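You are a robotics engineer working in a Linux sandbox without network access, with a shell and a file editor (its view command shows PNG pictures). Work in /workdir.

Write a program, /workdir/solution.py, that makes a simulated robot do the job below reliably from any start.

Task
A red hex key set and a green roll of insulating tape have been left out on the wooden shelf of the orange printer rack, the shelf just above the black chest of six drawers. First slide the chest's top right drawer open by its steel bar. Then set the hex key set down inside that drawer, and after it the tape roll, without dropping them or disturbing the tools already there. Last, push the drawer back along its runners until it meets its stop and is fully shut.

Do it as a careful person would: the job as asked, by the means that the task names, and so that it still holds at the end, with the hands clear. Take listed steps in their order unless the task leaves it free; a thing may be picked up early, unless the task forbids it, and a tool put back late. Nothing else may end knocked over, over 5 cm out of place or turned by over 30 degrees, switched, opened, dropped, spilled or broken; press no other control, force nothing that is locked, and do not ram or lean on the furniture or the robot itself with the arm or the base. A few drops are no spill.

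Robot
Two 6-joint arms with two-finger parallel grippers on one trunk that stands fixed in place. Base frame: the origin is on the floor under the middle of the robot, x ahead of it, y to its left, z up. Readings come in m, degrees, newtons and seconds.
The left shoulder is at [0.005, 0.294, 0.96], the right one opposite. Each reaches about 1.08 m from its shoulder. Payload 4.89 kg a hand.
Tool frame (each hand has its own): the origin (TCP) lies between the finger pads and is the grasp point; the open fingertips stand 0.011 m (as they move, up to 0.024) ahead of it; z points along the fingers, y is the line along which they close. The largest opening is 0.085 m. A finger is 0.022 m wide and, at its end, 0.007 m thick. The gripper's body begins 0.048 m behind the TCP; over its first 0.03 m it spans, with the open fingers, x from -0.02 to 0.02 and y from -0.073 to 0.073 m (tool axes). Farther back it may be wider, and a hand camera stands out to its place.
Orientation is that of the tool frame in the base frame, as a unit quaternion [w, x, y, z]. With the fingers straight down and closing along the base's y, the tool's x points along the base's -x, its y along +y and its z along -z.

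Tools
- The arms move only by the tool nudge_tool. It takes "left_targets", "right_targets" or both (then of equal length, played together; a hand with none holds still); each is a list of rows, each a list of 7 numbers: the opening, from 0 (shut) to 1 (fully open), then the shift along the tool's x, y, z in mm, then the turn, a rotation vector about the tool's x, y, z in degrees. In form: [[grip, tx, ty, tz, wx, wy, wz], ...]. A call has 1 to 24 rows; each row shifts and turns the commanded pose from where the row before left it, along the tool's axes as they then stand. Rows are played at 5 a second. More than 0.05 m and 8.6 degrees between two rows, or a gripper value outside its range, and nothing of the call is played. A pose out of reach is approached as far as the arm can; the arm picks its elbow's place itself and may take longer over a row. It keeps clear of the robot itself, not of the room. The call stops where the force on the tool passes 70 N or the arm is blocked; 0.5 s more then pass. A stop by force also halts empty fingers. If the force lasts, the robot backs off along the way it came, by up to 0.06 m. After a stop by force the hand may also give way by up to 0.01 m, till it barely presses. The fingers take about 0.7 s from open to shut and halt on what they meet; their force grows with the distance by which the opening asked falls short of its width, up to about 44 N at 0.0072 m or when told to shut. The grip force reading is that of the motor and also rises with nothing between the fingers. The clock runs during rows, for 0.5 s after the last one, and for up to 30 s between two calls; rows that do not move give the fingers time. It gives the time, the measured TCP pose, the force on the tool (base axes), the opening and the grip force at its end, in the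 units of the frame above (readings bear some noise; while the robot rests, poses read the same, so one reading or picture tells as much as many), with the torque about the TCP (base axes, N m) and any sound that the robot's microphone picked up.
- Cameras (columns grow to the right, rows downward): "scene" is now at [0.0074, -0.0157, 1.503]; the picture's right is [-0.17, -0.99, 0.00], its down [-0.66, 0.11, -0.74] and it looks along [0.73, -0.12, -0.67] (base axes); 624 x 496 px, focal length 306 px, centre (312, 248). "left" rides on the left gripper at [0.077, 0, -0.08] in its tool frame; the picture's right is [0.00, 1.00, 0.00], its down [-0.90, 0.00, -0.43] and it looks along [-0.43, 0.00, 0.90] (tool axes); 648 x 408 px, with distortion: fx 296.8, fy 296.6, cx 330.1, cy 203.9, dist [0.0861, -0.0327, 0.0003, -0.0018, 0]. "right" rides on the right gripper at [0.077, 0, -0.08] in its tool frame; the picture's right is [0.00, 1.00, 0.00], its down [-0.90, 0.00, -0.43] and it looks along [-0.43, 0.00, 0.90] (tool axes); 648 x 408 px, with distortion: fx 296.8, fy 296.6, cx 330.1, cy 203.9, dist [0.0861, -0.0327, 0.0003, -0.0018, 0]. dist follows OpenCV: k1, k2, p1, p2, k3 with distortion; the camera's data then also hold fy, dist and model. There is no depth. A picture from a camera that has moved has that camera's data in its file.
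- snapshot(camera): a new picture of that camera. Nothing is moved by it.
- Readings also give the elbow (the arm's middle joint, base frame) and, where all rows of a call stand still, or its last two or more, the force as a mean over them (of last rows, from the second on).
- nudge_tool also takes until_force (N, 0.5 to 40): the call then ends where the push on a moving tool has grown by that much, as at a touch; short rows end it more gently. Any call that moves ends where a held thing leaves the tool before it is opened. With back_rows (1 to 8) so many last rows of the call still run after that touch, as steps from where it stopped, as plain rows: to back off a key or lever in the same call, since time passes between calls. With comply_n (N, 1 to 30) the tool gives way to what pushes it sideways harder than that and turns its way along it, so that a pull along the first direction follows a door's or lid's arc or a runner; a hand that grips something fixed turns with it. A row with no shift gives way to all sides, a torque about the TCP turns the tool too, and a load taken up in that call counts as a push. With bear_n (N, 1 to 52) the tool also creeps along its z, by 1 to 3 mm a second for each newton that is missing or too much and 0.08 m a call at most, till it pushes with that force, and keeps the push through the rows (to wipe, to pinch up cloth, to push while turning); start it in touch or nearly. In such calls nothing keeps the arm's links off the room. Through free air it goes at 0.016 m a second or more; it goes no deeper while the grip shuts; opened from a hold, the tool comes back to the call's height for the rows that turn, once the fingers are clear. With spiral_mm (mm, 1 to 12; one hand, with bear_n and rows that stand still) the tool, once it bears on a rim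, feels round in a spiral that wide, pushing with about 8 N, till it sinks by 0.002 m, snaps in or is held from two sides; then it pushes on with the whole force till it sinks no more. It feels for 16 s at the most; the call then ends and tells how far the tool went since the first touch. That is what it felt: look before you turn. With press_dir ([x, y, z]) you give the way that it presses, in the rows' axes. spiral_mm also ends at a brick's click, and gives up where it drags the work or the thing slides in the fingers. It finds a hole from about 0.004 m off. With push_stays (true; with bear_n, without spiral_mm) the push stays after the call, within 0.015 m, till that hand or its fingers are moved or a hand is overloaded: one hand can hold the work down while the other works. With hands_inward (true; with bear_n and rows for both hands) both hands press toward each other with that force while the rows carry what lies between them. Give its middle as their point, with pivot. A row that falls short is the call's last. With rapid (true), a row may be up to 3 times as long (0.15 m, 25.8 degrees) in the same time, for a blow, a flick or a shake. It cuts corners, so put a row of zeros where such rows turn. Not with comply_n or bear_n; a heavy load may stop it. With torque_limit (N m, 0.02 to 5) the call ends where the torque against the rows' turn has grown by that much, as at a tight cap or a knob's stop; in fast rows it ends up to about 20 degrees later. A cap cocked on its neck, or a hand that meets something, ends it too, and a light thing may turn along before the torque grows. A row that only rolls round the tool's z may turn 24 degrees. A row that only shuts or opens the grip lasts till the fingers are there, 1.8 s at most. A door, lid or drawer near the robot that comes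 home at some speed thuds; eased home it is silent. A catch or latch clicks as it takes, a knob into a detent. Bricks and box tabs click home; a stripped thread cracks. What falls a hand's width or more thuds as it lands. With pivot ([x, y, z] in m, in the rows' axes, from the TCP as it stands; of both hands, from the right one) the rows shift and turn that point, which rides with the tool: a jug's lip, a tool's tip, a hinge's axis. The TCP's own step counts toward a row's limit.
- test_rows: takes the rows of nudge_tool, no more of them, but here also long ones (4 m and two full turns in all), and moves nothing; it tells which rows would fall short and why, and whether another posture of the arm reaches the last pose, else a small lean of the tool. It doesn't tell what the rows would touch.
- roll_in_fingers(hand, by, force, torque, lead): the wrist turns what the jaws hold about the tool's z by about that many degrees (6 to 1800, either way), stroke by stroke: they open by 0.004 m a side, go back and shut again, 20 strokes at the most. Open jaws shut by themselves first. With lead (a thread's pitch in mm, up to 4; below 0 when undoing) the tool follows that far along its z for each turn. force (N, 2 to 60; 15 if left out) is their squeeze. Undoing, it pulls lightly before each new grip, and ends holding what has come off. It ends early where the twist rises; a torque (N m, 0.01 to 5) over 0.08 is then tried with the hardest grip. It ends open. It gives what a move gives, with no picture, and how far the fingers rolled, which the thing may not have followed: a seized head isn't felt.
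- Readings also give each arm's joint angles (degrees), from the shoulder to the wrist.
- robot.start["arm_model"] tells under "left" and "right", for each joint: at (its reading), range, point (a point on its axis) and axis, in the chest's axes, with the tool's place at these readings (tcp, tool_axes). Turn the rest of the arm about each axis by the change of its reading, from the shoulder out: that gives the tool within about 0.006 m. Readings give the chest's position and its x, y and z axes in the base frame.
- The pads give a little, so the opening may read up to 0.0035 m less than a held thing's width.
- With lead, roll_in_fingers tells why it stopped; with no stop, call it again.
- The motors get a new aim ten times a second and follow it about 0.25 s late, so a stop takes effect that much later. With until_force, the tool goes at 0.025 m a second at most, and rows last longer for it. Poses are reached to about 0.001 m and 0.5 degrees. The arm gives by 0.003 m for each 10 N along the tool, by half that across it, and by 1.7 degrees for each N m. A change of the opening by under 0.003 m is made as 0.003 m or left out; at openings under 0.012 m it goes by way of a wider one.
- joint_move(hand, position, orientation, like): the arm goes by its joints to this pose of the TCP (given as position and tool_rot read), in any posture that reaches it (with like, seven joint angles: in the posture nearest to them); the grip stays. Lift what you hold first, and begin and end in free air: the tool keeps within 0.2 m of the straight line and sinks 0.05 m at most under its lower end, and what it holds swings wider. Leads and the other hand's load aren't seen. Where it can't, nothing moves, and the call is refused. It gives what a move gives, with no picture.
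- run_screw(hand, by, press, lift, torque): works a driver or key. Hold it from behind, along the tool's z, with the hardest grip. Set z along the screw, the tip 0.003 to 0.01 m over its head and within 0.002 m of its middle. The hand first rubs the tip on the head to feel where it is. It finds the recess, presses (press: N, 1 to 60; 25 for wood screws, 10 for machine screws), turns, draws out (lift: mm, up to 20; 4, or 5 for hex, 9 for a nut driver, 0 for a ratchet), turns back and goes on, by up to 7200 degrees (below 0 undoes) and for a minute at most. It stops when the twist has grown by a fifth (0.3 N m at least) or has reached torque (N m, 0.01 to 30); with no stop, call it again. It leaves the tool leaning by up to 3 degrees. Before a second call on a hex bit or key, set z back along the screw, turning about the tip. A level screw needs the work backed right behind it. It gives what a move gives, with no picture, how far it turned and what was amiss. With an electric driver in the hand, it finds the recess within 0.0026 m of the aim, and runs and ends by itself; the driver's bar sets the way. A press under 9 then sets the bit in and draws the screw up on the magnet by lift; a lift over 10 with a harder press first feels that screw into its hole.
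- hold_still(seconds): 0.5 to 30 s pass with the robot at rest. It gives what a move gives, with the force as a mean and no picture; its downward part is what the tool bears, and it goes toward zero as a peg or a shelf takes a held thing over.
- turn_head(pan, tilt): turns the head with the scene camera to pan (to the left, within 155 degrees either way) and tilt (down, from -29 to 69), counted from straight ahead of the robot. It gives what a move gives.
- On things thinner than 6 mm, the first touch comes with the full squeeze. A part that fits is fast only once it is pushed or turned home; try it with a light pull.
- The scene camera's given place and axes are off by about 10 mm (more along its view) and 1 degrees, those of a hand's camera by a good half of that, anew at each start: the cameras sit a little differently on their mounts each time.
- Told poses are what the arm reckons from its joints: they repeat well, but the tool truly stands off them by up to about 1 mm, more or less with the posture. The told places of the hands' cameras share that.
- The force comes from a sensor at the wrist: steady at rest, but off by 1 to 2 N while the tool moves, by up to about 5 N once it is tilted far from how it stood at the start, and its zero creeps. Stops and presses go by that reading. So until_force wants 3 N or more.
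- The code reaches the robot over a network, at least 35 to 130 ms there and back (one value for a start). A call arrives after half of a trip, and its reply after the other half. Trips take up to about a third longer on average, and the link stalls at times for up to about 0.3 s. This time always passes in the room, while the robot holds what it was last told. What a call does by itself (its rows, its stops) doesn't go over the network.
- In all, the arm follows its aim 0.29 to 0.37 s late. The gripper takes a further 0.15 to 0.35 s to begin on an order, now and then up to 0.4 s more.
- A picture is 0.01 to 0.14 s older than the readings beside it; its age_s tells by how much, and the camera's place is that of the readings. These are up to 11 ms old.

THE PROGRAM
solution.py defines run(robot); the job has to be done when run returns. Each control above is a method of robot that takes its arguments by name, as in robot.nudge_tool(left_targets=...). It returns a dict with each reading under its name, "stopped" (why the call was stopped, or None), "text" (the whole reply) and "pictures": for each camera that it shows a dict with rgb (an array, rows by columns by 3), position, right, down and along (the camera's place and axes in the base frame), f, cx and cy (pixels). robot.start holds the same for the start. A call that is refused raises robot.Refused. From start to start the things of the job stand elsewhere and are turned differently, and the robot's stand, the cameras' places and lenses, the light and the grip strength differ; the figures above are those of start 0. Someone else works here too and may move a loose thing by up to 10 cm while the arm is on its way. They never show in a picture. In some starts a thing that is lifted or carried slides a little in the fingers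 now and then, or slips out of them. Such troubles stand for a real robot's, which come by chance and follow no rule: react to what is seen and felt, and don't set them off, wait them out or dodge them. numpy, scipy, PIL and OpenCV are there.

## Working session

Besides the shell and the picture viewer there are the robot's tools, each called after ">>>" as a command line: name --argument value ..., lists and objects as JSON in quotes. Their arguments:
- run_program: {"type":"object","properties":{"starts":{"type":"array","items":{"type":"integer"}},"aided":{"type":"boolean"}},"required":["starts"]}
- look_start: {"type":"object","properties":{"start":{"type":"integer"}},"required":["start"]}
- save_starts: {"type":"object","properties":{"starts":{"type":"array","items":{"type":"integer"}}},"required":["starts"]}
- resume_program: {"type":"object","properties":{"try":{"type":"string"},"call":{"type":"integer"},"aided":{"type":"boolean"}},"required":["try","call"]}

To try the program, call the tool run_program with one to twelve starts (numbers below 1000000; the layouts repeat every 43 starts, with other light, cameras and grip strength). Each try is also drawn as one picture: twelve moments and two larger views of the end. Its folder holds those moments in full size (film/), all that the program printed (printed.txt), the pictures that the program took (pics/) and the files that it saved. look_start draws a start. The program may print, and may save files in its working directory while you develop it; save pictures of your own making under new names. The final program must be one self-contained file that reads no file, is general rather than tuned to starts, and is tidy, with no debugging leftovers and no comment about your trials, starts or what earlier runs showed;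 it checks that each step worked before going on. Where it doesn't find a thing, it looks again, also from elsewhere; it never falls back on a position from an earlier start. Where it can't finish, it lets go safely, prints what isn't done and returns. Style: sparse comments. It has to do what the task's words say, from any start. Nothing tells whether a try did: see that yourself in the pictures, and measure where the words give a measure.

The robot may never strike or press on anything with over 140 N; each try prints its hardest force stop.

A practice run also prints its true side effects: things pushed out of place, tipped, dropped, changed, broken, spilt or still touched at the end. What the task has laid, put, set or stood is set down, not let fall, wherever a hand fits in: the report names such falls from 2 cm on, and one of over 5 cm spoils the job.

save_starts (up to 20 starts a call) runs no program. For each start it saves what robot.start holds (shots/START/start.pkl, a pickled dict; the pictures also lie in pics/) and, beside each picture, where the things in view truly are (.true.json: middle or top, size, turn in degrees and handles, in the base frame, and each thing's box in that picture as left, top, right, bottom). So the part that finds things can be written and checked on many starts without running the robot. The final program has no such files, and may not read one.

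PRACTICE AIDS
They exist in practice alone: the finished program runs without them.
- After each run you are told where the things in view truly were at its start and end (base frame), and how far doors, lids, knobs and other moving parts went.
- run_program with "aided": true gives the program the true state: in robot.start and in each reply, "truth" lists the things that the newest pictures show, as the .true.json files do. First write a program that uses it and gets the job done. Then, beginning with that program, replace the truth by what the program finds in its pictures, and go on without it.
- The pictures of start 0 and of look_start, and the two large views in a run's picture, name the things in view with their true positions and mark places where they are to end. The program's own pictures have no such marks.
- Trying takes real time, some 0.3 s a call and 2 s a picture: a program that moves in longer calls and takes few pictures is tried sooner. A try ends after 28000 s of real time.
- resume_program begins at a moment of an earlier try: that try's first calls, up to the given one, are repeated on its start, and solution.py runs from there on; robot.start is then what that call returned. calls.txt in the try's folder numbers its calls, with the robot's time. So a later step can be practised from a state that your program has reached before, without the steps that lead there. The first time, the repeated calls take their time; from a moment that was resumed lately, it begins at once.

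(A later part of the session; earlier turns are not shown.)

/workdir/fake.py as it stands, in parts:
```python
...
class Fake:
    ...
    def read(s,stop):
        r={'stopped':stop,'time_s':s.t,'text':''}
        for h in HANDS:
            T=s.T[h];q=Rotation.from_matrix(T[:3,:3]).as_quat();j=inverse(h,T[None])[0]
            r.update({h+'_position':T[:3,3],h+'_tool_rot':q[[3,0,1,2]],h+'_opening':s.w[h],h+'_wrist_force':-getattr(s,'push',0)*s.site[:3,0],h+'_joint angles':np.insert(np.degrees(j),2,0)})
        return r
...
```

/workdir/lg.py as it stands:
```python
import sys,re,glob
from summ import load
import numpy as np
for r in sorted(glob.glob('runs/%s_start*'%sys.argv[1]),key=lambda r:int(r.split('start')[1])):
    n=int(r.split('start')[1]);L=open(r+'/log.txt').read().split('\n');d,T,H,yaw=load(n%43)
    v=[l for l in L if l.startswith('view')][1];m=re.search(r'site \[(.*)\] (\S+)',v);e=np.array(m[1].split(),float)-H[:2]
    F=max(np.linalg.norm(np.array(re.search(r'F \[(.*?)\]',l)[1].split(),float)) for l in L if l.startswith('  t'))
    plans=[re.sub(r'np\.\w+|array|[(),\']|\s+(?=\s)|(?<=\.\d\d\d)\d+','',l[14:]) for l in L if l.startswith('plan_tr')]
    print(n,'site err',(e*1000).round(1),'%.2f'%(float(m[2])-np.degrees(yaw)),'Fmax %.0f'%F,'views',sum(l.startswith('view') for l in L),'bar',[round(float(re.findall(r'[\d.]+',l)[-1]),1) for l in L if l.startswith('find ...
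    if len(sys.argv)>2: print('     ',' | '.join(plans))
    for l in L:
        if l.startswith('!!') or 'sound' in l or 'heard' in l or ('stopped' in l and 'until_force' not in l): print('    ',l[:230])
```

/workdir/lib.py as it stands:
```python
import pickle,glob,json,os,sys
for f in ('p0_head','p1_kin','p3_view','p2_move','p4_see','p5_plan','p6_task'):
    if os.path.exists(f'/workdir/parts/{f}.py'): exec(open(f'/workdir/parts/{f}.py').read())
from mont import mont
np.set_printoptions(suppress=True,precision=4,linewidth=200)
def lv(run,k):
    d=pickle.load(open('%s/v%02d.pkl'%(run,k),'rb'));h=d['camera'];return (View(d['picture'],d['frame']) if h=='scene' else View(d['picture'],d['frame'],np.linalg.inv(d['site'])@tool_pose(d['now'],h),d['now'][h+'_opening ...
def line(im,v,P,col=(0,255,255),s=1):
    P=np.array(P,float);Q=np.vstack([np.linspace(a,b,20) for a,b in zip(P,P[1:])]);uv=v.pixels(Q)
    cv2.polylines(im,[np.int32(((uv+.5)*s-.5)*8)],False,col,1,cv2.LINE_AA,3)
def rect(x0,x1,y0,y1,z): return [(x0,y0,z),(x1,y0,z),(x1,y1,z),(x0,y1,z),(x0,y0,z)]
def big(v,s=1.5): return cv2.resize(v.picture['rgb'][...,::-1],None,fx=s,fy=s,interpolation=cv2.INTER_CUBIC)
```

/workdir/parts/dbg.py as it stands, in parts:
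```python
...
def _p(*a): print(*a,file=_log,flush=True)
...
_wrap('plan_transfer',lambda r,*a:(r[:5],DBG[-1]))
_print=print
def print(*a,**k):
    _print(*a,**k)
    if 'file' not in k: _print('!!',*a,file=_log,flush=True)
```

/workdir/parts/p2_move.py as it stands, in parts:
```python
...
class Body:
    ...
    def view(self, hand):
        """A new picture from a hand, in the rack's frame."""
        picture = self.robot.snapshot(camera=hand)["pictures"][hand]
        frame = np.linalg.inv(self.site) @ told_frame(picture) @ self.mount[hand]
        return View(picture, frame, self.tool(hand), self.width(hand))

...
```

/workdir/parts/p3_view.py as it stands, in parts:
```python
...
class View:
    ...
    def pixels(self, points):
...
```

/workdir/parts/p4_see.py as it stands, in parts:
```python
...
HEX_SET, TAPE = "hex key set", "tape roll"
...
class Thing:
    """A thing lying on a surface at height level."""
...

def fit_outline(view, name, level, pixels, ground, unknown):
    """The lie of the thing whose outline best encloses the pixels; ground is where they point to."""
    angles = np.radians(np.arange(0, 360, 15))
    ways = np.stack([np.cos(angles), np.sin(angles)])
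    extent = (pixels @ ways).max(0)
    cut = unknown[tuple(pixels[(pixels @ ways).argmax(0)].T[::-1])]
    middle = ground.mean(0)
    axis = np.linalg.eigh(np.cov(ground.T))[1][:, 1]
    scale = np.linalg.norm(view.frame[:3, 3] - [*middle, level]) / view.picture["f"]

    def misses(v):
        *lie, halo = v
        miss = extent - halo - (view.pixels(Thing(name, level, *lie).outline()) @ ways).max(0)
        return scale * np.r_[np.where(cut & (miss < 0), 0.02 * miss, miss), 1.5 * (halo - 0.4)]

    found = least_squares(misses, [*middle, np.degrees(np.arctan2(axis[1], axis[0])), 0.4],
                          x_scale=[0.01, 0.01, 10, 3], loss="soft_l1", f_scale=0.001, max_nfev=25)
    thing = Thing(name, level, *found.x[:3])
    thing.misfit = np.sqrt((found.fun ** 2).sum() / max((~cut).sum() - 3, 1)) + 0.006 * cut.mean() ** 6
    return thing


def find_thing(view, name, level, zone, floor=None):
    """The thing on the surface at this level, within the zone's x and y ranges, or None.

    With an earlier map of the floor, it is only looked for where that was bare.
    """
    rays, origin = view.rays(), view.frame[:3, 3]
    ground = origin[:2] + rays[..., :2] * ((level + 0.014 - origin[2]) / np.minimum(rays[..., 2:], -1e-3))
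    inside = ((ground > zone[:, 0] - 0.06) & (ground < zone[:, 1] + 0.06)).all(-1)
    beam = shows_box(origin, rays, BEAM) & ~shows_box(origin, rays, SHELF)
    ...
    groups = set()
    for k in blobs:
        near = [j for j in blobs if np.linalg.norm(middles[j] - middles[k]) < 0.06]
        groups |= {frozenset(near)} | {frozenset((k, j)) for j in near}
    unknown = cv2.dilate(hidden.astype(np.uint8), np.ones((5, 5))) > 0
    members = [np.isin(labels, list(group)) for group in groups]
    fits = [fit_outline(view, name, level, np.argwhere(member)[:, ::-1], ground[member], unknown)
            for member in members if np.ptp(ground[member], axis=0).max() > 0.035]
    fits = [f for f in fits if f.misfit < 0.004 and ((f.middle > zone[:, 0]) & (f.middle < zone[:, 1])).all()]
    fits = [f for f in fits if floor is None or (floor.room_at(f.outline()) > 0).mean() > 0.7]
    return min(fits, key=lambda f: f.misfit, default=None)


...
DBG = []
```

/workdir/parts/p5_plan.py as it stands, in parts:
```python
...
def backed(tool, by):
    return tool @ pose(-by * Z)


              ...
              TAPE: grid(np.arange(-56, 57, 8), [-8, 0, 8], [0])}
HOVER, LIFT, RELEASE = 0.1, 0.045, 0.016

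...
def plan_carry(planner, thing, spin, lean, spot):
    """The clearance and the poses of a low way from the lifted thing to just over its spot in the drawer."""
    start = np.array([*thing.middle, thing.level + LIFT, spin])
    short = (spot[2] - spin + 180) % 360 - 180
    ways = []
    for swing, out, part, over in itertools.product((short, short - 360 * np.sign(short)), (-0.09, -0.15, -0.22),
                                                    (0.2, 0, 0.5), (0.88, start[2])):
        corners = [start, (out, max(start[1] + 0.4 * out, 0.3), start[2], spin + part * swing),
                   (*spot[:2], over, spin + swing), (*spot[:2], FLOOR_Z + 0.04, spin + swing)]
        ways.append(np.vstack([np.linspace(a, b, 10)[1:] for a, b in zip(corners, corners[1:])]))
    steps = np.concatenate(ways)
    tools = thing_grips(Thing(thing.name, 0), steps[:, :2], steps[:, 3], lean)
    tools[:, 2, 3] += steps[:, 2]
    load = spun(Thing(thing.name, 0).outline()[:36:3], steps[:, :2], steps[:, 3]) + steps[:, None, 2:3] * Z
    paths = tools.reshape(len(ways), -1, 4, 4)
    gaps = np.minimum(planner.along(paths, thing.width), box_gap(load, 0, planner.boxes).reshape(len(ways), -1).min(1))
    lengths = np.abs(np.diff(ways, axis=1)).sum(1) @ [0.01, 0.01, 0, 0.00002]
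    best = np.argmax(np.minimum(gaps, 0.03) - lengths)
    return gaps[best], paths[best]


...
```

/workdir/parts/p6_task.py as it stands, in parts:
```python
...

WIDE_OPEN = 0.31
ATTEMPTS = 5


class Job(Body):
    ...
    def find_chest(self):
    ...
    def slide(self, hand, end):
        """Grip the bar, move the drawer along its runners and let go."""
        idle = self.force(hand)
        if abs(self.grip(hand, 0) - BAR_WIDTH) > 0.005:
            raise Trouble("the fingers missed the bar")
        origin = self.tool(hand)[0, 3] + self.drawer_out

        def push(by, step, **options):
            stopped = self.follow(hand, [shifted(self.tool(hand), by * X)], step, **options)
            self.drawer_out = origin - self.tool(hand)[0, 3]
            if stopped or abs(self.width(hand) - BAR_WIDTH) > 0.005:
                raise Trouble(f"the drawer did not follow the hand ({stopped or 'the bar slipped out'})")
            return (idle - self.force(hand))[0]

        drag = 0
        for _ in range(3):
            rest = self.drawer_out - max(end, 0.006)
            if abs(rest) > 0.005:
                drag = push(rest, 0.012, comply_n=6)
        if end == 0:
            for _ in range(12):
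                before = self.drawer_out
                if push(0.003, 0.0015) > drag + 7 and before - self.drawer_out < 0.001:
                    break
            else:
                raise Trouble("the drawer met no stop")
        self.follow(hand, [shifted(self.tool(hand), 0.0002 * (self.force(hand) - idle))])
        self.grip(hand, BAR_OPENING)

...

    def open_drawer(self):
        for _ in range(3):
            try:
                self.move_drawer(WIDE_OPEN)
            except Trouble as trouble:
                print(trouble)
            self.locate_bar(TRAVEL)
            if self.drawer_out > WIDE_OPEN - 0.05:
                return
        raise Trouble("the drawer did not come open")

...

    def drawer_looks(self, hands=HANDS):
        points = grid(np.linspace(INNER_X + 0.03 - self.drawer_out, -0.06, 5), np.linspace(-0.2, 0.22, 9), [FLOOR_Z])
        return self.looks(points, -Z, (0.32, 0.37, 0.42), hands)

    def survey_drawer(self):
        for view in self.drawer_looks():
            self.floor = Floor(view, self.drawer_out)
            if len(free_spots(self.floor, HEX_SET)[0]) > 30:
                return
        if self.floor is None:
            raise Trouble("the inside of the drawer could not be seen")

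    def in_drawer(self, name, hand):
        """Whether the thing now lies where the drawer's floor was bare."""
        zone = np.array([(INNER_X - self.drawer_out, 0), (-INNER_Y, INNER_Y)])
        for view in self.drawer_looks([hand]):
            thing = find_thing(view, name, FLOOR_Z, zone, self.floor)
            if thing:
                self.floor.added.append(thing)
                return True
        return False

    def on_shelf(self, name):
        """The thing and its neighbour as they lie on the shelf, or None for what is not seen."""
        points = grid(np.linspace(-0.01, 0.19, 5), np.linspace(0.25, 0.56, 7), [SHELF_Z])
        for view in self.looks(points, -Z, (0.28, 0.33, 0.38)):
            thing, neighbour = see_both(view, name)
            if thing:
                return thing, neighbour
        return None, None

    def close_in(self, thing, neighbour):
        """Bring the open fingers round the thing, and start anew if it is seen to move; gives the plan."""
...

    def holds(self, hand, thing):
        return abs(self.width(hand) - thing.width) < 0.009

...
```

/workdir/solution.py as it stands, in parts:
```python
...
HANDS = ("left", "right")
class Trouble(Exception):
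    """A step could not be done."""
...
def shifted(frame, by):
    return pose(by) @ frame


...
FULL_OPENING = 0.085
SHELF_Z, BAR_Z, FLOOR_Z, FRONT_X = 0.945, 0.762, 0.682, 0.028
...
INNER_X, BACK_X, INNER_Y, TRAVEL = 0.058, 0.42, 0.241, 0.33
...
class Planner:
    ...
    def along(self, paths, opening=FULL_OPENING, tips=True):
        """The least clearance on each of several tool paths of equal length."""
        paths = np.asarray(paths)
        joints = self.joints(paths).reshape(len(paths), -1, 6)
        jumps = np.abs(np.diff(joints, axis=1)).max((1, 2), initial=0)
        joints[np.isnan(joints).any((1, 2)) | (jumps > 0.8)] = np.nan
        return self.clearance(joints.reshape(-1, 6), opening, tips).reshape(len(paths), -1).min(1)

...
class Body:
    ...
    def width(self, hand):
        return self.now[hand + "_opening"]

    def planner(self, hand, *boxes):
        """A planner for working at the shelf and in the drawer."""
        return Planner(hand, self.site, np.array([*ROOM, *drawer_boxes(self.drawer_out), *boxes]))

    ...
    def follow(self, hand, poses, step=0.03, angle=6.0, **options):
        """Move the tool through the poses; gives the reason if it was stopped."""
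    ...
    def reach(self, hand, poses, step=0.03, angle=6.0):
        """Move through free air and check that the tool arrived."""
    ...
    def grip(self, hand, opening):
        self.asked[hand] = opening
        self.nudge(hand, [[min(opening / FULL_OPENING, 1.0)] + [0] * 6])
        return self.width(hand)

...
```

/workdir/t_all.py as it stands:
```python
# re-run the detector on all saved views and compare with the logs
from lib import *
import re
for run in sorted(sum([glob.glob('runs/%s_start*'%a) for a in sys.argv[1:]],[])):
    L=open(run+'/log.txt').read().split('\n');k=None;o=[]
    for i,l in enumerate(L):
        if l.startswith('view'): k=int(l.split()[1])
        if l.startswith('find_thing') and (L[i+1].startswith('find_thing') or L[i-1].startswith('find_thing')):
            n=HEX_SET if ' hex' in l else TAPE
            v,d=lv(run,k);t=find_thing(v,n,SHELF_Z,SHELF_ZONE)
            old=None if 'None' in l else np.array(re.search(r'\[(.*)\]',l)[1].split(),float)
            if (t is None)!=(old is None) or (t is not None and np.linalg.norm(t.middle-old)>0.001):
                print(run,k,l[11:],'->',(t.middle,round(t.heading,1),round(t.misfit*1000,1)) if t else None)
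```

View /workdir/v/a.png

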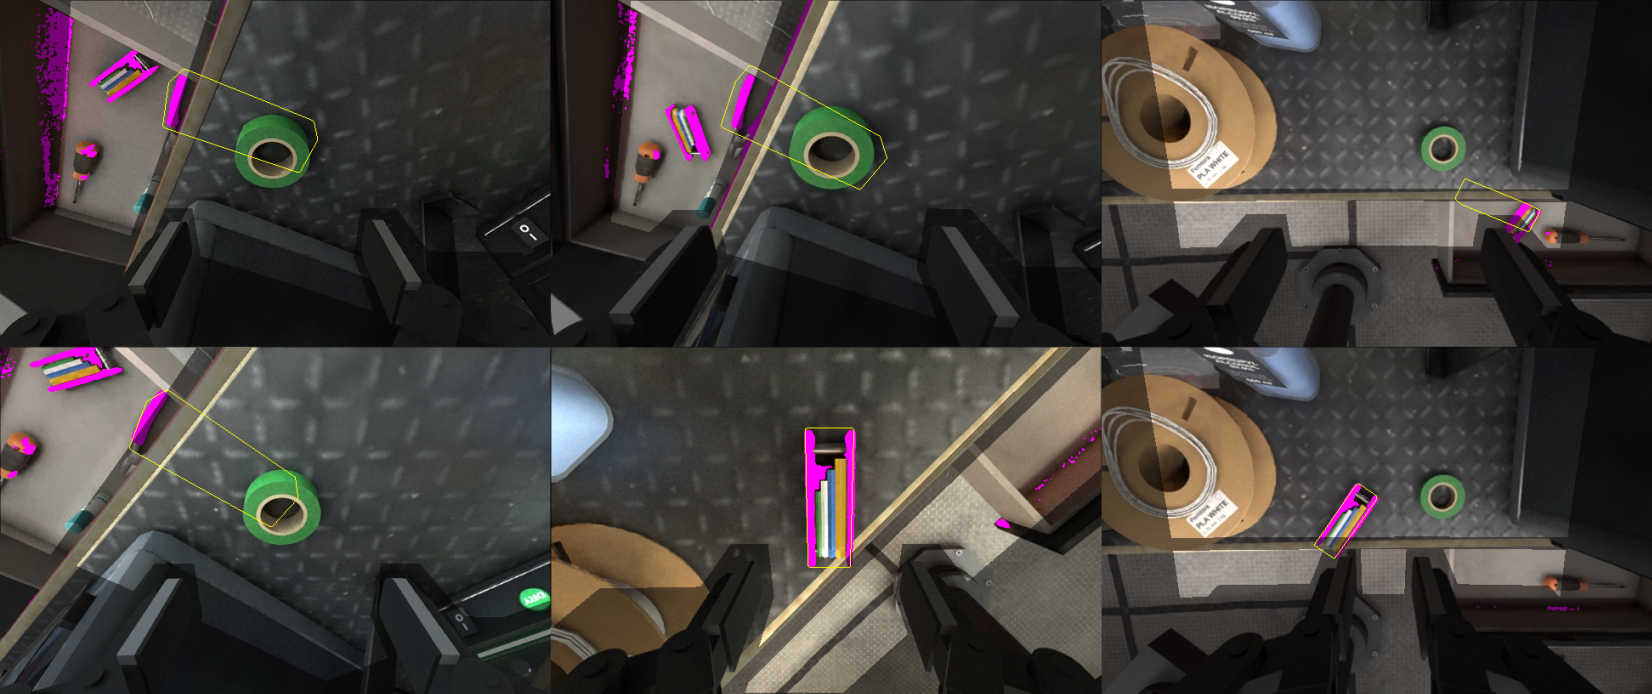

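```bash
cd /workdir && python3 - <<'E'
p='parts/p4_see.py';s=open(p).read()
a=s.index('def fit_outline');b=s.index('def find_thing')
s=s[:a]+'''def hull_mask(pixels, shape):
    corners = cv2.convexHull(np.clip(np.rint(pixels), -2000, 2000).astype(np.int32))
    return cv2.fillConvexPoly(np.zeros(shape, np.uint8), corners, 1) > 0, cv2.contourArea(corners)


def fit_outline(view, name, level, pixels, ground, unknown):
    """The thing whose outline best encloses the pixels, or None; ground is where they point to."""
    angles = np.radians(np.arange(0, 360, 15))
    ways = np.stack([np.cos(angles), np.sin(angles)])
    extent = (pixels @ ways).max(0)
    middle = ground.mean(0)
    axis = np.linalg.eigh(np.cov(ground.T))[1][:, 1]
    scale = np.linalg.norm(view.frame[:3, 3] - [*middle, level]) / view.picture["f"]

    def out_of_sight(points):
        ends = np.clip(points[(points @ ways).argmax(0)], 0, np.array(unknown.shape[::-1]) - 1).astype(int)
        return unknown[ends[:, 1], ends[:, 0]]

    def misses(v, cut):
        *lie, halo = v
        miss = extent - halo - (view.pixels(Thing(name, level, *lie).outline()) @ ways).max(0)
        return scale * np.r_[np.where(cut & (miss < 0), 0.02 * miss, miss), 1.5 * (halo - 0.4)]

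    guess, cut = [*middle, np.degrees(np.arctan2(axis[1], axis[0])), 0.4], out_of_sight(pixels)
    for _ in range(2):
        found = least_squares(misses, guess, args=(cut,), x_scale=[0.01, 0.01, 10, 3],
                              loss="soft_l1", f_scale=0.001, max_nfev=25)
        thing = Thing(name, level, *found.x[:3])
        thing.misfit = np.sqrt((found.fun ** 2).sum() / max((~cut).sum() - 3, 1)) + 0.006 * cut.mean() ** 6
        outline = view.pixels(thing.outline())
        guess, cut = found.x, cut | out_of_sight(outline)
    expected, area = hull_mask(outline, unknown.shape)
    expected &= ~unknown
    filled = expected & hull_mask(pixels, unknown.shape)[0]
    DBG.append((expected.sum() / max(area, 1), filled.sum() / max(expected.sum(), 1)))
    return thing if thing.misfit < 0.004 and filled.sum() > max(0.7 * expected.sum(), 0.35 * area) else None


'''+s[b:]
s=s.replace("fits = [f for f in fits if f.misfit < 0.004 and ((f","fits = [f for f in fits if f and ((f")
open(p,'w').write(s)
E
time python3 t_all.py 008 009 010
```

```text
runs/008_start0 10 hex [-0.0056  0.3086] h-194.8 mis 5.9 -> None
runs/009_start1 4 hex [0.0535 0.4415] h179.8 mis 0.5 -> (array([0.055 , 0.4418]), np.float64(179.6), np.float64(0.9))
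runs/009_start10 8 hex [-0.0298  0.2569] h125.2 mis 3.2 -> None
runs/009_start3 5 hex [0.034  0.4349] h155.9 mis 1.0 -> (array([0.0349, 0.4369]), np.float64(152.6), np.float64(0.6))
runs/010_start18 4 hex None -> (array([0.0403, 0.4294]), np.float64(132.8), np.float64(1.0))
runs/010_start18 6 hex [0.0439 0.4304] h132.5 mis 0.6 -> (array([0.0446, 0.4292]), np.float64(132.7), np.float64(0.8))
runs/010_start22 6 hex None -> (array([0.0631, 0.4921]), np.float64(145.7), np.float64(0.9))
runs/010_start22 8 tap [0.0597 0.3216] h0.0 mis 2.3 -> None
runs/010_start22 15 tap [0.0587 0.3211] h0.0 mis 0.8 -> (array([0.0601, 0.3211]), 0.0, np.float64(0.7))
runs/010_start27 6 hex [0.0959 0.3963] h-185.4 mis 3.2 -> (array([0.0966, 0.3955]), np.float64(-186.4), np.float64(0.7))
runs/010_start27 6 tap [0.0482 0.2909] h0.0 mis 1.4 -> None
runs/010_start27 9 tap [0.0469 0.2908] h0.0 mis 1.8 -> None
runs/010_start28 4 hex [0.051  0.4595] h167.9 mis 1.8 -> (array([0.05  , 0.4587]), np.float64(169.2), np.float64(0.6))
runs/010_start39 5 tap [0.0858 0.3179] h0.0 mis 2.3 -> None
runs/010_start39 7 hex None -> (array([0.0318, 0.4217]), np.float64(74.4), np.float64(0.7))
runs/010_start39 7 tap [0.086  0.3178] h0.0 mis 2.3 -> None
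runs/010_start39 8 hex None -> (array([0.0282, 0.4212]), np.float64(73.8), np.float64(0.7))
runs/010_start39 9 hex [-0.0131  0.4374] h30.0 mis 3.4 -> (array([0.0289, 0.4221]), np.float64(75.1), np.float64(1.2))
runs/010_start39 13 hex [0.0318 0.4216] h73.8 mis 0.8 -> (array([0.0307, 0.4217]), np.float64(74.7), np.float64(0.6))
runs/010_start39 13 tap [0.0839 0.3169] h0.0 mis 2.8 -> None
runs/010_start5 5 tap [0.0554 0.295 ] h0.0 mis 1.6 -> None
real	2m24.666s
user	2m22.905s
sys	0m0.909s
```

```bash
cd /workdir && tail -12 runs/010_start2/log.txt | cut -c1-170; echo; tail -12 runs/010_start6/log.txt | cut -c1-170; echo; tail -12 runs/010_start5/log.txt | cut -c1-170; for s in 18 27; do grep 'find_thing hex' runs/010_start$s/log.txt | head -8; done; sed -n 60,100p runs/010_start22/log.txt | cut -c1-200
```

```text
  t 161.5 r 1 [-0.0877  0.0029  0.7691] F [-2.4 -2.9  0.3] w 0.012 [ 13  48 112 193 128 103]  
  t 163.2 r 1 [-0.0877  0.0029  0.7691] F [ 1.5 -0.6  0.3] w 0.0276 [ 13  48 112 193 128 103]  
  t 165.9 r 10 [-0.0816  0.0019  0.7639] F [ 4.4 -1.5 -0.4] w 0.0276 [ 14  75  99 258 133  92]  
  t 167.2 r 1 [-0.0819  0.0019  0.7617] F [ 3.3 -0.7 -4.3] w 0.012 [ 14  75  99 258 133  92]  
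  t 169.3 r 7 [-0.011   0.0008  0.7617] F [-7.2 -4.3 -3.4] w 0.012 [ 12  77  88 249 132  91] {'comply_n': 6} 
  t 170.4 r 2 [-0.0071  0.0009  0.7616] F [-6.2 -3.6 -3.8] w 0.012 [ 12  77  87 248 132  91]  
  t 171.7 r 3 [-0.0047  0.0008  0.7616] F [-6.7 -3.6 -3.8] w 0.012 [ 12  77  86 248 132  91]  
  t 172.8 r 2 [-0.0019  0.0009  0.7616] F [-7.4 -5.  -3.6] w 0.012 [ 12  77  86 248 132  91]   heard: thud
  t 173.9 r 2 [-0.0018  0.001   0.7616] F [-14.6  -6.4  -3.2] w 0.012 [ 12  77  86 248 132  91]  
  t 174.8 r 1 [-0.0018  0.001   0.7616] F [-4.3 -2.3 -1.1] w 0.012 [ 12  77  86 248 132  91]  
  t 176.7 r 1 [-0.0018  0.0009  0.7616] F [ 4.3 -1.9 -1.1] w 0.0276 [ 12  77  86 248 132  91]  
  t 178.4 r 5 [-0.0682  0.0411  0.7693] F [ 5.4 -2.5 -1.3] w 0.0276 [ 18  75  94 253 137  92]  

  t 171.9 r 1 [-0.0858 -0.0003  0.7679] F [-5.7  1.7  0.8] w 0.0116 [  4  46 112 197  92 -87]  
  t 173.5 r 1 [-0.0858 -0.0004  0.768 ] F [-0.3  0.1  1. ] w 0.0284 [  4  46 112 197  92 -87]  
  t 176.2 r 10 [-0.0791 -0.0009  0.7628] F [ 0.1 -0.9  2.6] w 0.0284 [  5  74 101 260  95 -90]  
  t 178.5 r 1 [-0.0792 -0.0009  0.7617] F [-0.8  0.  -0.1] w 0.0116 [  5  75 100 260  95 -90]  
  t 180.5 r 7 [-0.0095 -0.001   0.7617] F [-16.4  -0.2   0.3] w 0.0116 [  4  76  89 250  94 -90] {'comply_n': 6} 
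  t 181.4 r 1 [-0.0038 -0.001   0.7616] F [-15.5  -0.8   0. ] w 0.0116 [  4  76  88 250  94 -90] {'comply_n': 6} 
  t 182.5 r 2 [-0.001  -0.001   0.7617] F [-16.8  -1.7  -0.3] w 0.0116 [  4  76  88 249  94 -90]  
  t 183.5 r 2 [ 0.0015 -0.001   0.7617] F [-15.9  -2.2  -0.2] w 0.0116 [  4  77  87 249  94 -90]   heard: thud
  t 184.6 r 2 [ 0.0016 -0.001   0.7617] F [-26.1  -2.6   0.3] w 0.0116 [  4  77  87 249  94 -90]  
  t 185.4 r 1 [ 0.0016 -0.001   0.7617] F [-12.    0.    0.6] w 0.0116 [  4  77  87 249  94 -90]  
  t 187.9 r 1 [ 0.0017 -0.0009  0.7606] F [ 0.4 -0.8  3.1] w 0.0284 [  4  77  87 249  94 -90]  
  t 189.6 r 5 [-0.0746 -0.0016  0.7685] F [ 1. -1.  3.] w 0.0284 [  5  74 100 259  95 -90]  

  t 162.1 r 1 [-0.0795  0.0048  0.7698] F [-8.1  2.9  0.2] w 0.0119 [  7  45 116 198 111 -84]  
  t 163.8 r 1 [-0.0795  0.0048  0.7697] F [-0.1 -0.6 -0.4] w 0.0275 [  7  45 116 198 111 -84]  
  t 166.6 r 10 [-0.0725 -0.0018  0.7622] F [-1.5 -0.2 -0.9] w 0.0275 [  7  75 104 264 113 -90]  
  t 167.9 r 1 [-0.0725 -0.0018  0.7622] F [ 0.1 -1.5 -1.2] w 0.0116 [  7  75 104 264 113 -90]  
  t 169.9 r 6 [-0.012  -0.0011  0.7621] F [-16.    0.3   0.4] w 0.0116 [  6  76  95 256 112 -90] {'comply_n': 6} 
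  t 170.8 r 1 [-0.0063 -0.0013  0.7621] F [-16.3   0.4  -0.1] w 0.0116 [  6  76  94 255 112 -90] {'comply_n': 6} 
  t 172.2 r 3 [-0.0029 -0.0013  0.7622] F [-16.1   1.1  -1.3] w 0.0116 [  6  76  94 255 112 -90]  
  t 173.3 r 2 [ 0.0001 -0.0012  0.7622] F [-15.9   0.4   0. ] w 0.0116 [  6  76  93 254 112 -90]  
  t 174.5 r 2 [ 0.0001 -0.0012  0.7622] F [-25.6  -1.   -0.1] w 0.0116 [  6  76  93 254 112 -90]  
  t 175.4 r 1 [ 0.0001 -0.0012  0.7622] F [-9.8  1.8 -0.8] w 0.0116 [  6  76  93 254 112 -90]  
  t 177.6 r 1 [ 0.0001 -0.0012  0.7622] F [ 0.7 -1.1 -1.1] w 0.0284 [  6  76  93 254 112 -90]  
  t 179.1 r 4 [-0.0732  0.0194  0.7681] F [ 1.  -1.1 -1.3] w 0.0284 [ 10  74 104 262 116 -89]  
find_thing hex None
find_thing hex [0.0427 0.428 ] h132.7 mis 2.4
find_thing hex [0.0439 0.4304] h132.5 mis 0.6
find_thing hex [0.086 0.393] h133.2 mis 0.7
find_thing hex [0.1012 0.3802] h133.6 mis 0.6
find_thing hex [0.1011 0.3801] h133.3 mis 0.6
find_thing hex [0.1014 0.3797] h133.3 mis 0.7
find_thing hex [0.1006 0.3807] h133.2 mis 0.5
find_thing hex [0.0799 0.4493] h-180.1 mis 0.7
find_thing hex [0.0801 0.4489] h178.7 mis 1.1
find_thing hex [0.0959 0.3963] h-185.4 mis 3.2
find_thing hex [0.0968 0.3886] h173.0 mis 0.8
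find_thing hex [0.0968 0.3886] h172.5 mis 0.8
find_thing hex [0.0956 0.3883] h172.2 mis 0.8
find_thing hex [-0.1392  0.1601] h59.2 mis 1.6
find_thing hex None
find_thing tap None
  t 92.1 l 9 [0.0661 0.4876 0.9793] F [ 0.1 -0.8  0.4] w 0.0665 [-14  30  74  93 100  -4] {'until_force': 5} 
view 10 left site [0.9984 0.0894] 44.08 out 0.3102
find_thing hex [0.0628 0.493 ] h145.7 mis 1.1
find_thing tap None
  t 95.5 l 1 [0.066  0.4873 0.9804] F [-1.6 -2.4  5.6] w 0.0367 [-14  30  74  93 100  -4]  
  t 101.1 l 24 [-0.1563  0.267   0.9707] F [-0.6  0.7 -1.9] w 0.0365 [  13   25   90  126  100 -106]  
  t 105.1 l 16 [-0.1551  0.0588  0.7555] F [ 0.1  0.8 -1.1] w 0.0365 [  18   61   60  136   89 -149]  
  t 108.1 l 14 [-0.1548  0.0587  0.7178] F [-0.   1.  -0.9] w 0.0365 [  18   64   59  139   89 -149] {'until_force': 4} stopped in row 12 (left hand): the force on the tool changed by as much as was a
  t 109.4 l 1 [-0.1547  0.0588  0.718 ] F [-0.   1.   0.9] w 0.0505 [  18   64   59  139   89 -149]  
  t 111.6 l 7 [-0.1546  0.0583  0.8698] F [-0.   0.8 -0.2] w 0.0505 [  18   54   56  125   88 -149]  
  t 113.2 l 1 [-0.1546  0.0583  0.8699] F [-0.   0.8 -0.2] w 0.0853 [  18   54   56  125   88 -149]  
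  t 115.0 l 4 [-0.1874  0.0381  1.0055] F [-0.3  0.7  0.3] w 0.0853 [  23   54   35  101   99 -144]  
view 11 left site [0.9984 0.0894] 44.08 out 0.3102
find_thing hex [-0.1526  0.0527] h147.4 mis 1.0
  t 119.7 l 15 [0.0354 0.4052 1.2285] F [0.2 0.2 0. ] w 0.0853 [  -7   20   58   90   99 -144]  
view 12 left site [0.9984 0.0894] 44.08 out 0.3102
find_thing tap [0.0584 0.3192] h0.0 mis 0.6
find_thing hex None
plan_transfer (('left', np.int64(240), array([-12,   0,   0]), np.float64(0.085), array([-0.1222,  0.115 , 30.    ])), np.float64(0.06880608959484075))
  t 124.2 l 10 [0.071  0.3399 1.0665] F [0.1 0.4 1.4] w 0.0853 [-11  34  58  92  78 -87]  
view 13 left site [0.9984 0.0894] 44.08 out 0.3102
find_thing tap [0.0594 0.3192] h0.0 mis 0.5
find_thing hex None
  t 126.7 l 3 [0.0659 0.3308 1.0173] F [0.2 0.5 0.6] w 0.0853 [-10  35  64  99  78 -86]  
view 14 left site [0.9984 0.0894] 44.08 out 0.3102
find_thing tap [0.0593 0.32  ] h0.0 mis 0.5
find_thing hex None
  t 130.7 l 9 [0.0605 0.3228 0.9688] F [0.7 0.4 1.2] w 0.0853 [-10  37  68 105  78 -86] {'until_force': 5} 
view 15 left site [0.9984 0.0894] 44.08 out 0.3102
find_thing tap [0.0587 0.3211] h0.0 mis 0.8
find_thing hex None
  t 134.5 l 1 [0.0605 0.3229 0.9689] F [1.  0.7 1.3] w 0.06 [-10  37  68 105  78 -86]  
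  t 140.1 l 24 [-0.1162  0.1735  0.9371] F [-0.4  1.2  0.3] w 0.06 [ 15  42  64 111 101  64]  
  t 143.1 l 11 [-0.1237  0.1132  0.7459] F [ 0.1  0.1 -0.1] w 0.06 [ 18  64  51 115 102  92]  
  t 146.2 l 14 [-0.1236  0.1132  0.7062] F [-0.3 -0.1  1.2] w 0.06 [ 18  67  51 118 102  92] {'until_force': 4} stopped in row 13 (left hand): the force on the tool changed by as much as was asked; th
  t 147.6 l 1 [-0.1234  0.1134  0.7062] F [-0.2  0.1  0.4] w 0.078 [ 18  67  51 118 102  92]  
  t 149.8 l 7 [-0.1233  0.1129  0.8698] F [-0.2 -0.1  0. ] w 0.078 [ 18  57  46 103 102  92]  
  t 151.1 l 1 [-0.1231  0.1129  0.8697] F [0.1 0.1 0.1] w 0.0848 [ 18  57  46 103 102  92]  
  t 153.2 l 6 [-0.1491  0.0827  1.0003] F [0.7 1.  0.3] w 0.0848 [ 14  47  48 104  80  72]  
view 16 left site [0.9984 0.0894] 44.08 out 0.3102
```

```bash
cd /workdir && cp -r parts parts_010 && python3 - <<'E'
p='parts/p6_task.py';s=open(p).read()
s=s.replace("WIDE_OPEN = 0.31\nATTEMPTS = 5\n","WIDE_OPEN = 0.31\n")
s=s.replace("push(0.003, 0.0015)","push(0.003, 0.0006)")
a=s.index('    def in_drawer');b=s.index('    def on_shelf')
s=s[:a]+'''    def in_drawer(self, name):
        """Whether the thing now lies where the drawer's floor was bare."""
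        zone = np.array([(INNER_X - self.drawer_out, 0), (-INNER_Y, INNER_Y)])
        for view in self.drawer_looks():
            thing = find_thing(view, name, FLOOR_Z, zone, self.floor)
            if thing:
                self.floor.added.append(thing)
                return True
        return False

'''+s[b:]
s=s.replace("def drawer_looks(self, hands=HANDS):","def drawer_looks(self):").replace("(0.32, 0.37, 0.42), hands)","(0.32, 0.37, 0.42))")
a=s.index('    def holds')
s=s[:a]+'''    def laden(self, hand):
        return self.asked[hand] == 0 and self.width(hand) > 0.01

    def set_down(self, hand, height):
        """Lower what is held till it is borne, with the tool at about this height, and release it."""
        goal = self.tool(hand)
        goal[2, 3] = height - 0.02
        touched = self.follow(hand, [goal], 0.004, until_force=4)
        if self.laden(hand) and self.tool(hand)[2, 3] > height + 0.006:
            # It has slid in the fingers or hangs askew: a firmer touch lays it flat.
            touched = self.follow(hand, [goal], 0.002, until_force=6)
        if not self.laden(hand):
            raise Trouble("the load slipped out of the fingers")
        if not touched:
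            raise Trouble("nothing was felt under the load")
        self.grip(hand, min(self.width(hand) + RELEASE, FULL_OPENING))

    def put_back(self, hand, way, height):
        """Carry the load back along its way and set it down on the shelf."""
        nearest = np.argmin([np.linalg.norm(p[:3, 3] - self.tool(hand)[:3, 3]) for p in way])
        self.reach(hand, way[max(nearest - 1, 0)::-1], 0.02)
        self.set_down(hand, height)

    def withdraw(self, hand):
        """Lift the empty hand over what lies on the shelf or in the drawer, and open it."""
        tool = self.tool(hand)
        over_shelf = tool[0, 3] > -0.06 and tool[2, 3] > SHELF_Z
        rise = max((SHELF_Z + 0.11 if over_shelf else 0.87) - tool[2, 3], 0)
        ways = [np.linspace(tool, end, 6)[1:] for end in (shifted(tool, rise * Z), backed(tool, rise))]
        upward, backward = self.planner(hand).along(ways, self.asked[hand], tips=False)
        self.follow(hand, ways[int(upward < min(backward, 0.005))][-1:], 0.025)
        self.grip(hand, FULL_OPENING)

    def transfer(self, thing, neighbour):
        plan = self.close_in(thing, neighbour)
        hand = plan.hand
        if abs(self.grip(hand, 0) - thing.width) > 0.009:
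            self.grip(hand, plan.opening)
            self.withdraw(hand)
            raise Trouble(f"the fingers missed the {thing.name}")
        taken = self.tool(hand)
        way = [shifted(taken, LIFT * Z), *plan.carry]
        try:
            self.reach(hand, way, 0.025)
            self.set_down(hand, way[-1][2, 3] - LOWERING)
        except Trouble:
            self.grip(hand, 0)
            if not self.laden(hand):
                raise Trouble(f"the {thing.name} slipped out of the fingers") from None
            self.put_back(hand, way, taken[2, 3])
            raise
        finally:
            if not self.laden(hand):
                self.withdraw(hand)

    def stow(self, name):
        if self.floor is None:
            self.survey_drawer()
        for _ in range(6):
            thing, neighbour = self.on_shelf(name)
            try:
                if thing:
                    self.transfer(thing, neighbour)
            except Trouble as trouble:
                if any(map(self.laden, HANDS)):
                    raise
                print(trouble)
                continue
            if self.in_drawer(name):
                return
            if thing is None:
                raise Trouble("it is seen neither on the shelf nor in the drawer")
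        raise Trouble("every attempt failed")


def run(robot):
    job = Job(robot)
    steps = {"open the drawer": job.open_drawer,
             f"put the {HEX_SET} in the drawer": lambda: job.stow(HEX_SET),
             f"put the {TAPE} in the drawer": lambda: job.stow(TAPE),
             "shut the drawer": job.shut_drawer}
    can_go_on = True
    for name, step in steps.items():
        try:
            if not can_go_on:
                raise Trouble("an earlier step failed")
            step()
        except (Trouble, robot.Refused) as trouble:
            print(f"Not done: {name} ({trouble})")
            can_go_on &= job.drawer_out > WIDE_OPEN - 0.05 and not any(map(job.laden, HANDS))
'''
s=s.replace('''    def open_drawer(self):
''','''    def open_drawer(self):
        self.find_chest()
''')
open(p,'w').write(s)
p='parts/p5_plan.py';s=open(p).read()
s=s.replace("HOVER, LIFT, RELEASE = 0.1, 0.045, 0.016","HOVER, LIFT, LOWERING, RELEASE = 0.1, 0.045, 0.04, 0.016").replace("FLOOR_Z + 0.04, spin + swing","FLOOR_Z + LOWERING, spin + swing")
open(p,'w').write(s)
p='parts/dbg.py';s=open(p).read()
s=s.replace("_print=print",'''_sd=Job.set_down
def _set_down(self,hand,height):
    self.view(hand)
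    _sd(self,hand,height);_p('set_down high by %.1f mm'%(1000*(self.tool(hand)[2,3]-height)))
Job.set_down=_set_down
_print=print''')
open(p,'w').write(s)
p='lg.py';s=open(p).read()
s=s.replace("'drawer-mis',","'high',[l.split()[3] for l in L if l.startswith('set_down')],'drawer-mis',")
open(p,'w').write(s)
E
./mk.sh p4_see.py p5_plan.py p6_task.py dbg.py; python3 -c "import ast;ast.parse(open('solution.py').read())"; cat fake.py | head -60
```

```text
# kinematic stand-in to test the planning on all layouts
from lib import *
import lib,time,traceback
from summ import load,ALL
FV,_=lv('runs/007_start0',6)
class Fake:
    Refused=RuntimeError
    def __init__(s,n,move=None):
        d,T,H,yaw=load(n);s.site=site_at(H[0],H[1],np.degrees(yaw));I=s.I=np.linalg.inv(s.site)
        s.T={h:tool_pose(d,h) for h in HANDS};s.w=dict.fromkeys(HANDS,.085);s.t=0;s.out=0;s.held=None;s.rows=0;s.min=1;s.minlog=None
        s.things={}
        T.setdefault('hex key set',{'centre':apply(s.site,np.array([.09,.46,.96])),'yaw':50})
        T.setdefault('insulating tape',{'centre':apply(s.site,np.array([.09,.3,.96])),'yaw':50})
        for nm,k in ((HEX_SET,'hex key set'),(TAPE,'insulating tape')):
            c=apply(I,np.array(T[k]['centre']));s.things[nm]=Thing(nm,SHELF_Z,c[0],c[1],T[k]['yaw']-np.degrees(yaw))
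        if move is not None:
            rng=np.random.default_rng(move)
            for nm in s.things:
                t=s.things[nm];o=[x for k,x in s.things.items() if k!=nm][0]
                for _ in range(100):
                    a=rng.uniform(0,6.28);c=t.middle+rng.uniform(.04,.1)*np.array([np.cos(a),np.sin(a)]);u=Thing(nm,SHELF_Z,*c,t.heading+rng.uniform(-30,30))
                    if c[0]>.015 and o.gap_to(u.outline()).min()>.012 and box_gap(u.outline()[None,36:],0,ROOM)[0]>.012: s.things[nm]=u;break
        s.start=s.read(None);s.start['pictures']=d['pictures']
    def read(s,stop):
        r={'stopped':stop,'time_s':s.t,'text':''}
        for h in HANDS:
            T=s.T[h];q=Rotation.from_matrix(T[:3,:3]).as_quat();j=inverse(h,T[None])[0]
            r.update({h+'_position':T[:3,3],h+'_tool_rot':q[[3,0,1,2]],h+'_opening':s.w[h],h+'_wrist_force':-getattr(s,'push',0)*s.site[:3,0],h+'_joint angles':np.insert(np.degrees(j),2,0)})
        return r
    def nudge_tool(s,left_targets=None,right_targets=None,until_force=None,**o):
        h='left' if left_targets else 'right';stop=None
        for g,*r in left_targets or right_targets:
            r=np.array(r);assert np.linalg.norm(r[:3])<=50 and np.linalg.norm(r[3:])<=8.6,r
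            old=s.I@s.T[h];N=s.T[h]@pose(r[:3]/1000,Rotation.from_rotvec(r[3:],degrees=True).as_matrix());s.t+=.2;L=s.I@N
            q=inverse(h,N[None])
            if np.isnan(q[0,0]): print('  unreachable',h,L[:3,3]);break
            if until_force and abs(L[2,3]-BAR_Z)<.02 and L[2,2]>-.92 and L[0,3]>-.05 and not s.held:
                if L[0,3]+finger_lead(L[:3,:3])>FRONT_X: L[0,3]=FRONT_X-finger_lead(L[:3,:3]);s.T[h]=s.site@L;s.out=0;stop='touch';break
            if s.held=='bar' and s.out-(L[0,3]-old[0,3])<0: s.push=30;s.T[h]=s.site@shifted(old,s.out*X);s.out=0;continue
            s.T[h]=N;s.push=0
            if g==0 and s.held is None:
                if abs(L[2,3]-BAR_Z)<.02 and abs(L[0,3]+s.out)<.02: s.held='bar';s.w[h]=.012
                else:
                    for nm,t in s.things.items():
                        if t.gap_to(L[:3,3])<0 and abs(L[2,3]-t.level-.02)<.02: s.held=nm;s.w[h]=t.width;s.rel=np.linalg.inv(L)@pose([*t.middle,t.level],turn(Z,t.heading))
                s.hh=h
            elif g>0:
                s.w[h]=g*.085
                if s.held and s.hh==h: s.held=None
            if s.held=='bar': s.out-=L[0,3]-old[0,3]
            elif s.held:
                F=L@s.rel;s.things[s.held]=Thing(s.held,F[2,3],*F[:2,3],np.degrees(np.arctan2(F[1,0],F[0,0])))
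                if F[2,3]<FLOOR_Z and until_force: stop='touch';break
            o2=other_hand(h);P=Planner(h,s.site,np.vstack([ROOM,drawer_boxes(s.out)[1:]]),arm_balls(o2,inverse(o2,s.T[o2][None])))
            c=P.clearance(q,s.w[h],False)[0]
            if c<s.min: s.min=c;s.minlog=(h,L[:3,3].round(2),np.degrees(q[0]).round())
        s.t+=.6;return s.read(stop)
def test(n,move=None):
    F=Fake(n,move);g=lib.__dict__;log=[]
    g['calibrate']=lambda *a:(np.eye(4),1);g['find_rack']=lambda v:F.site;g['refine_rack']=lambda v:np.eye(4)
```

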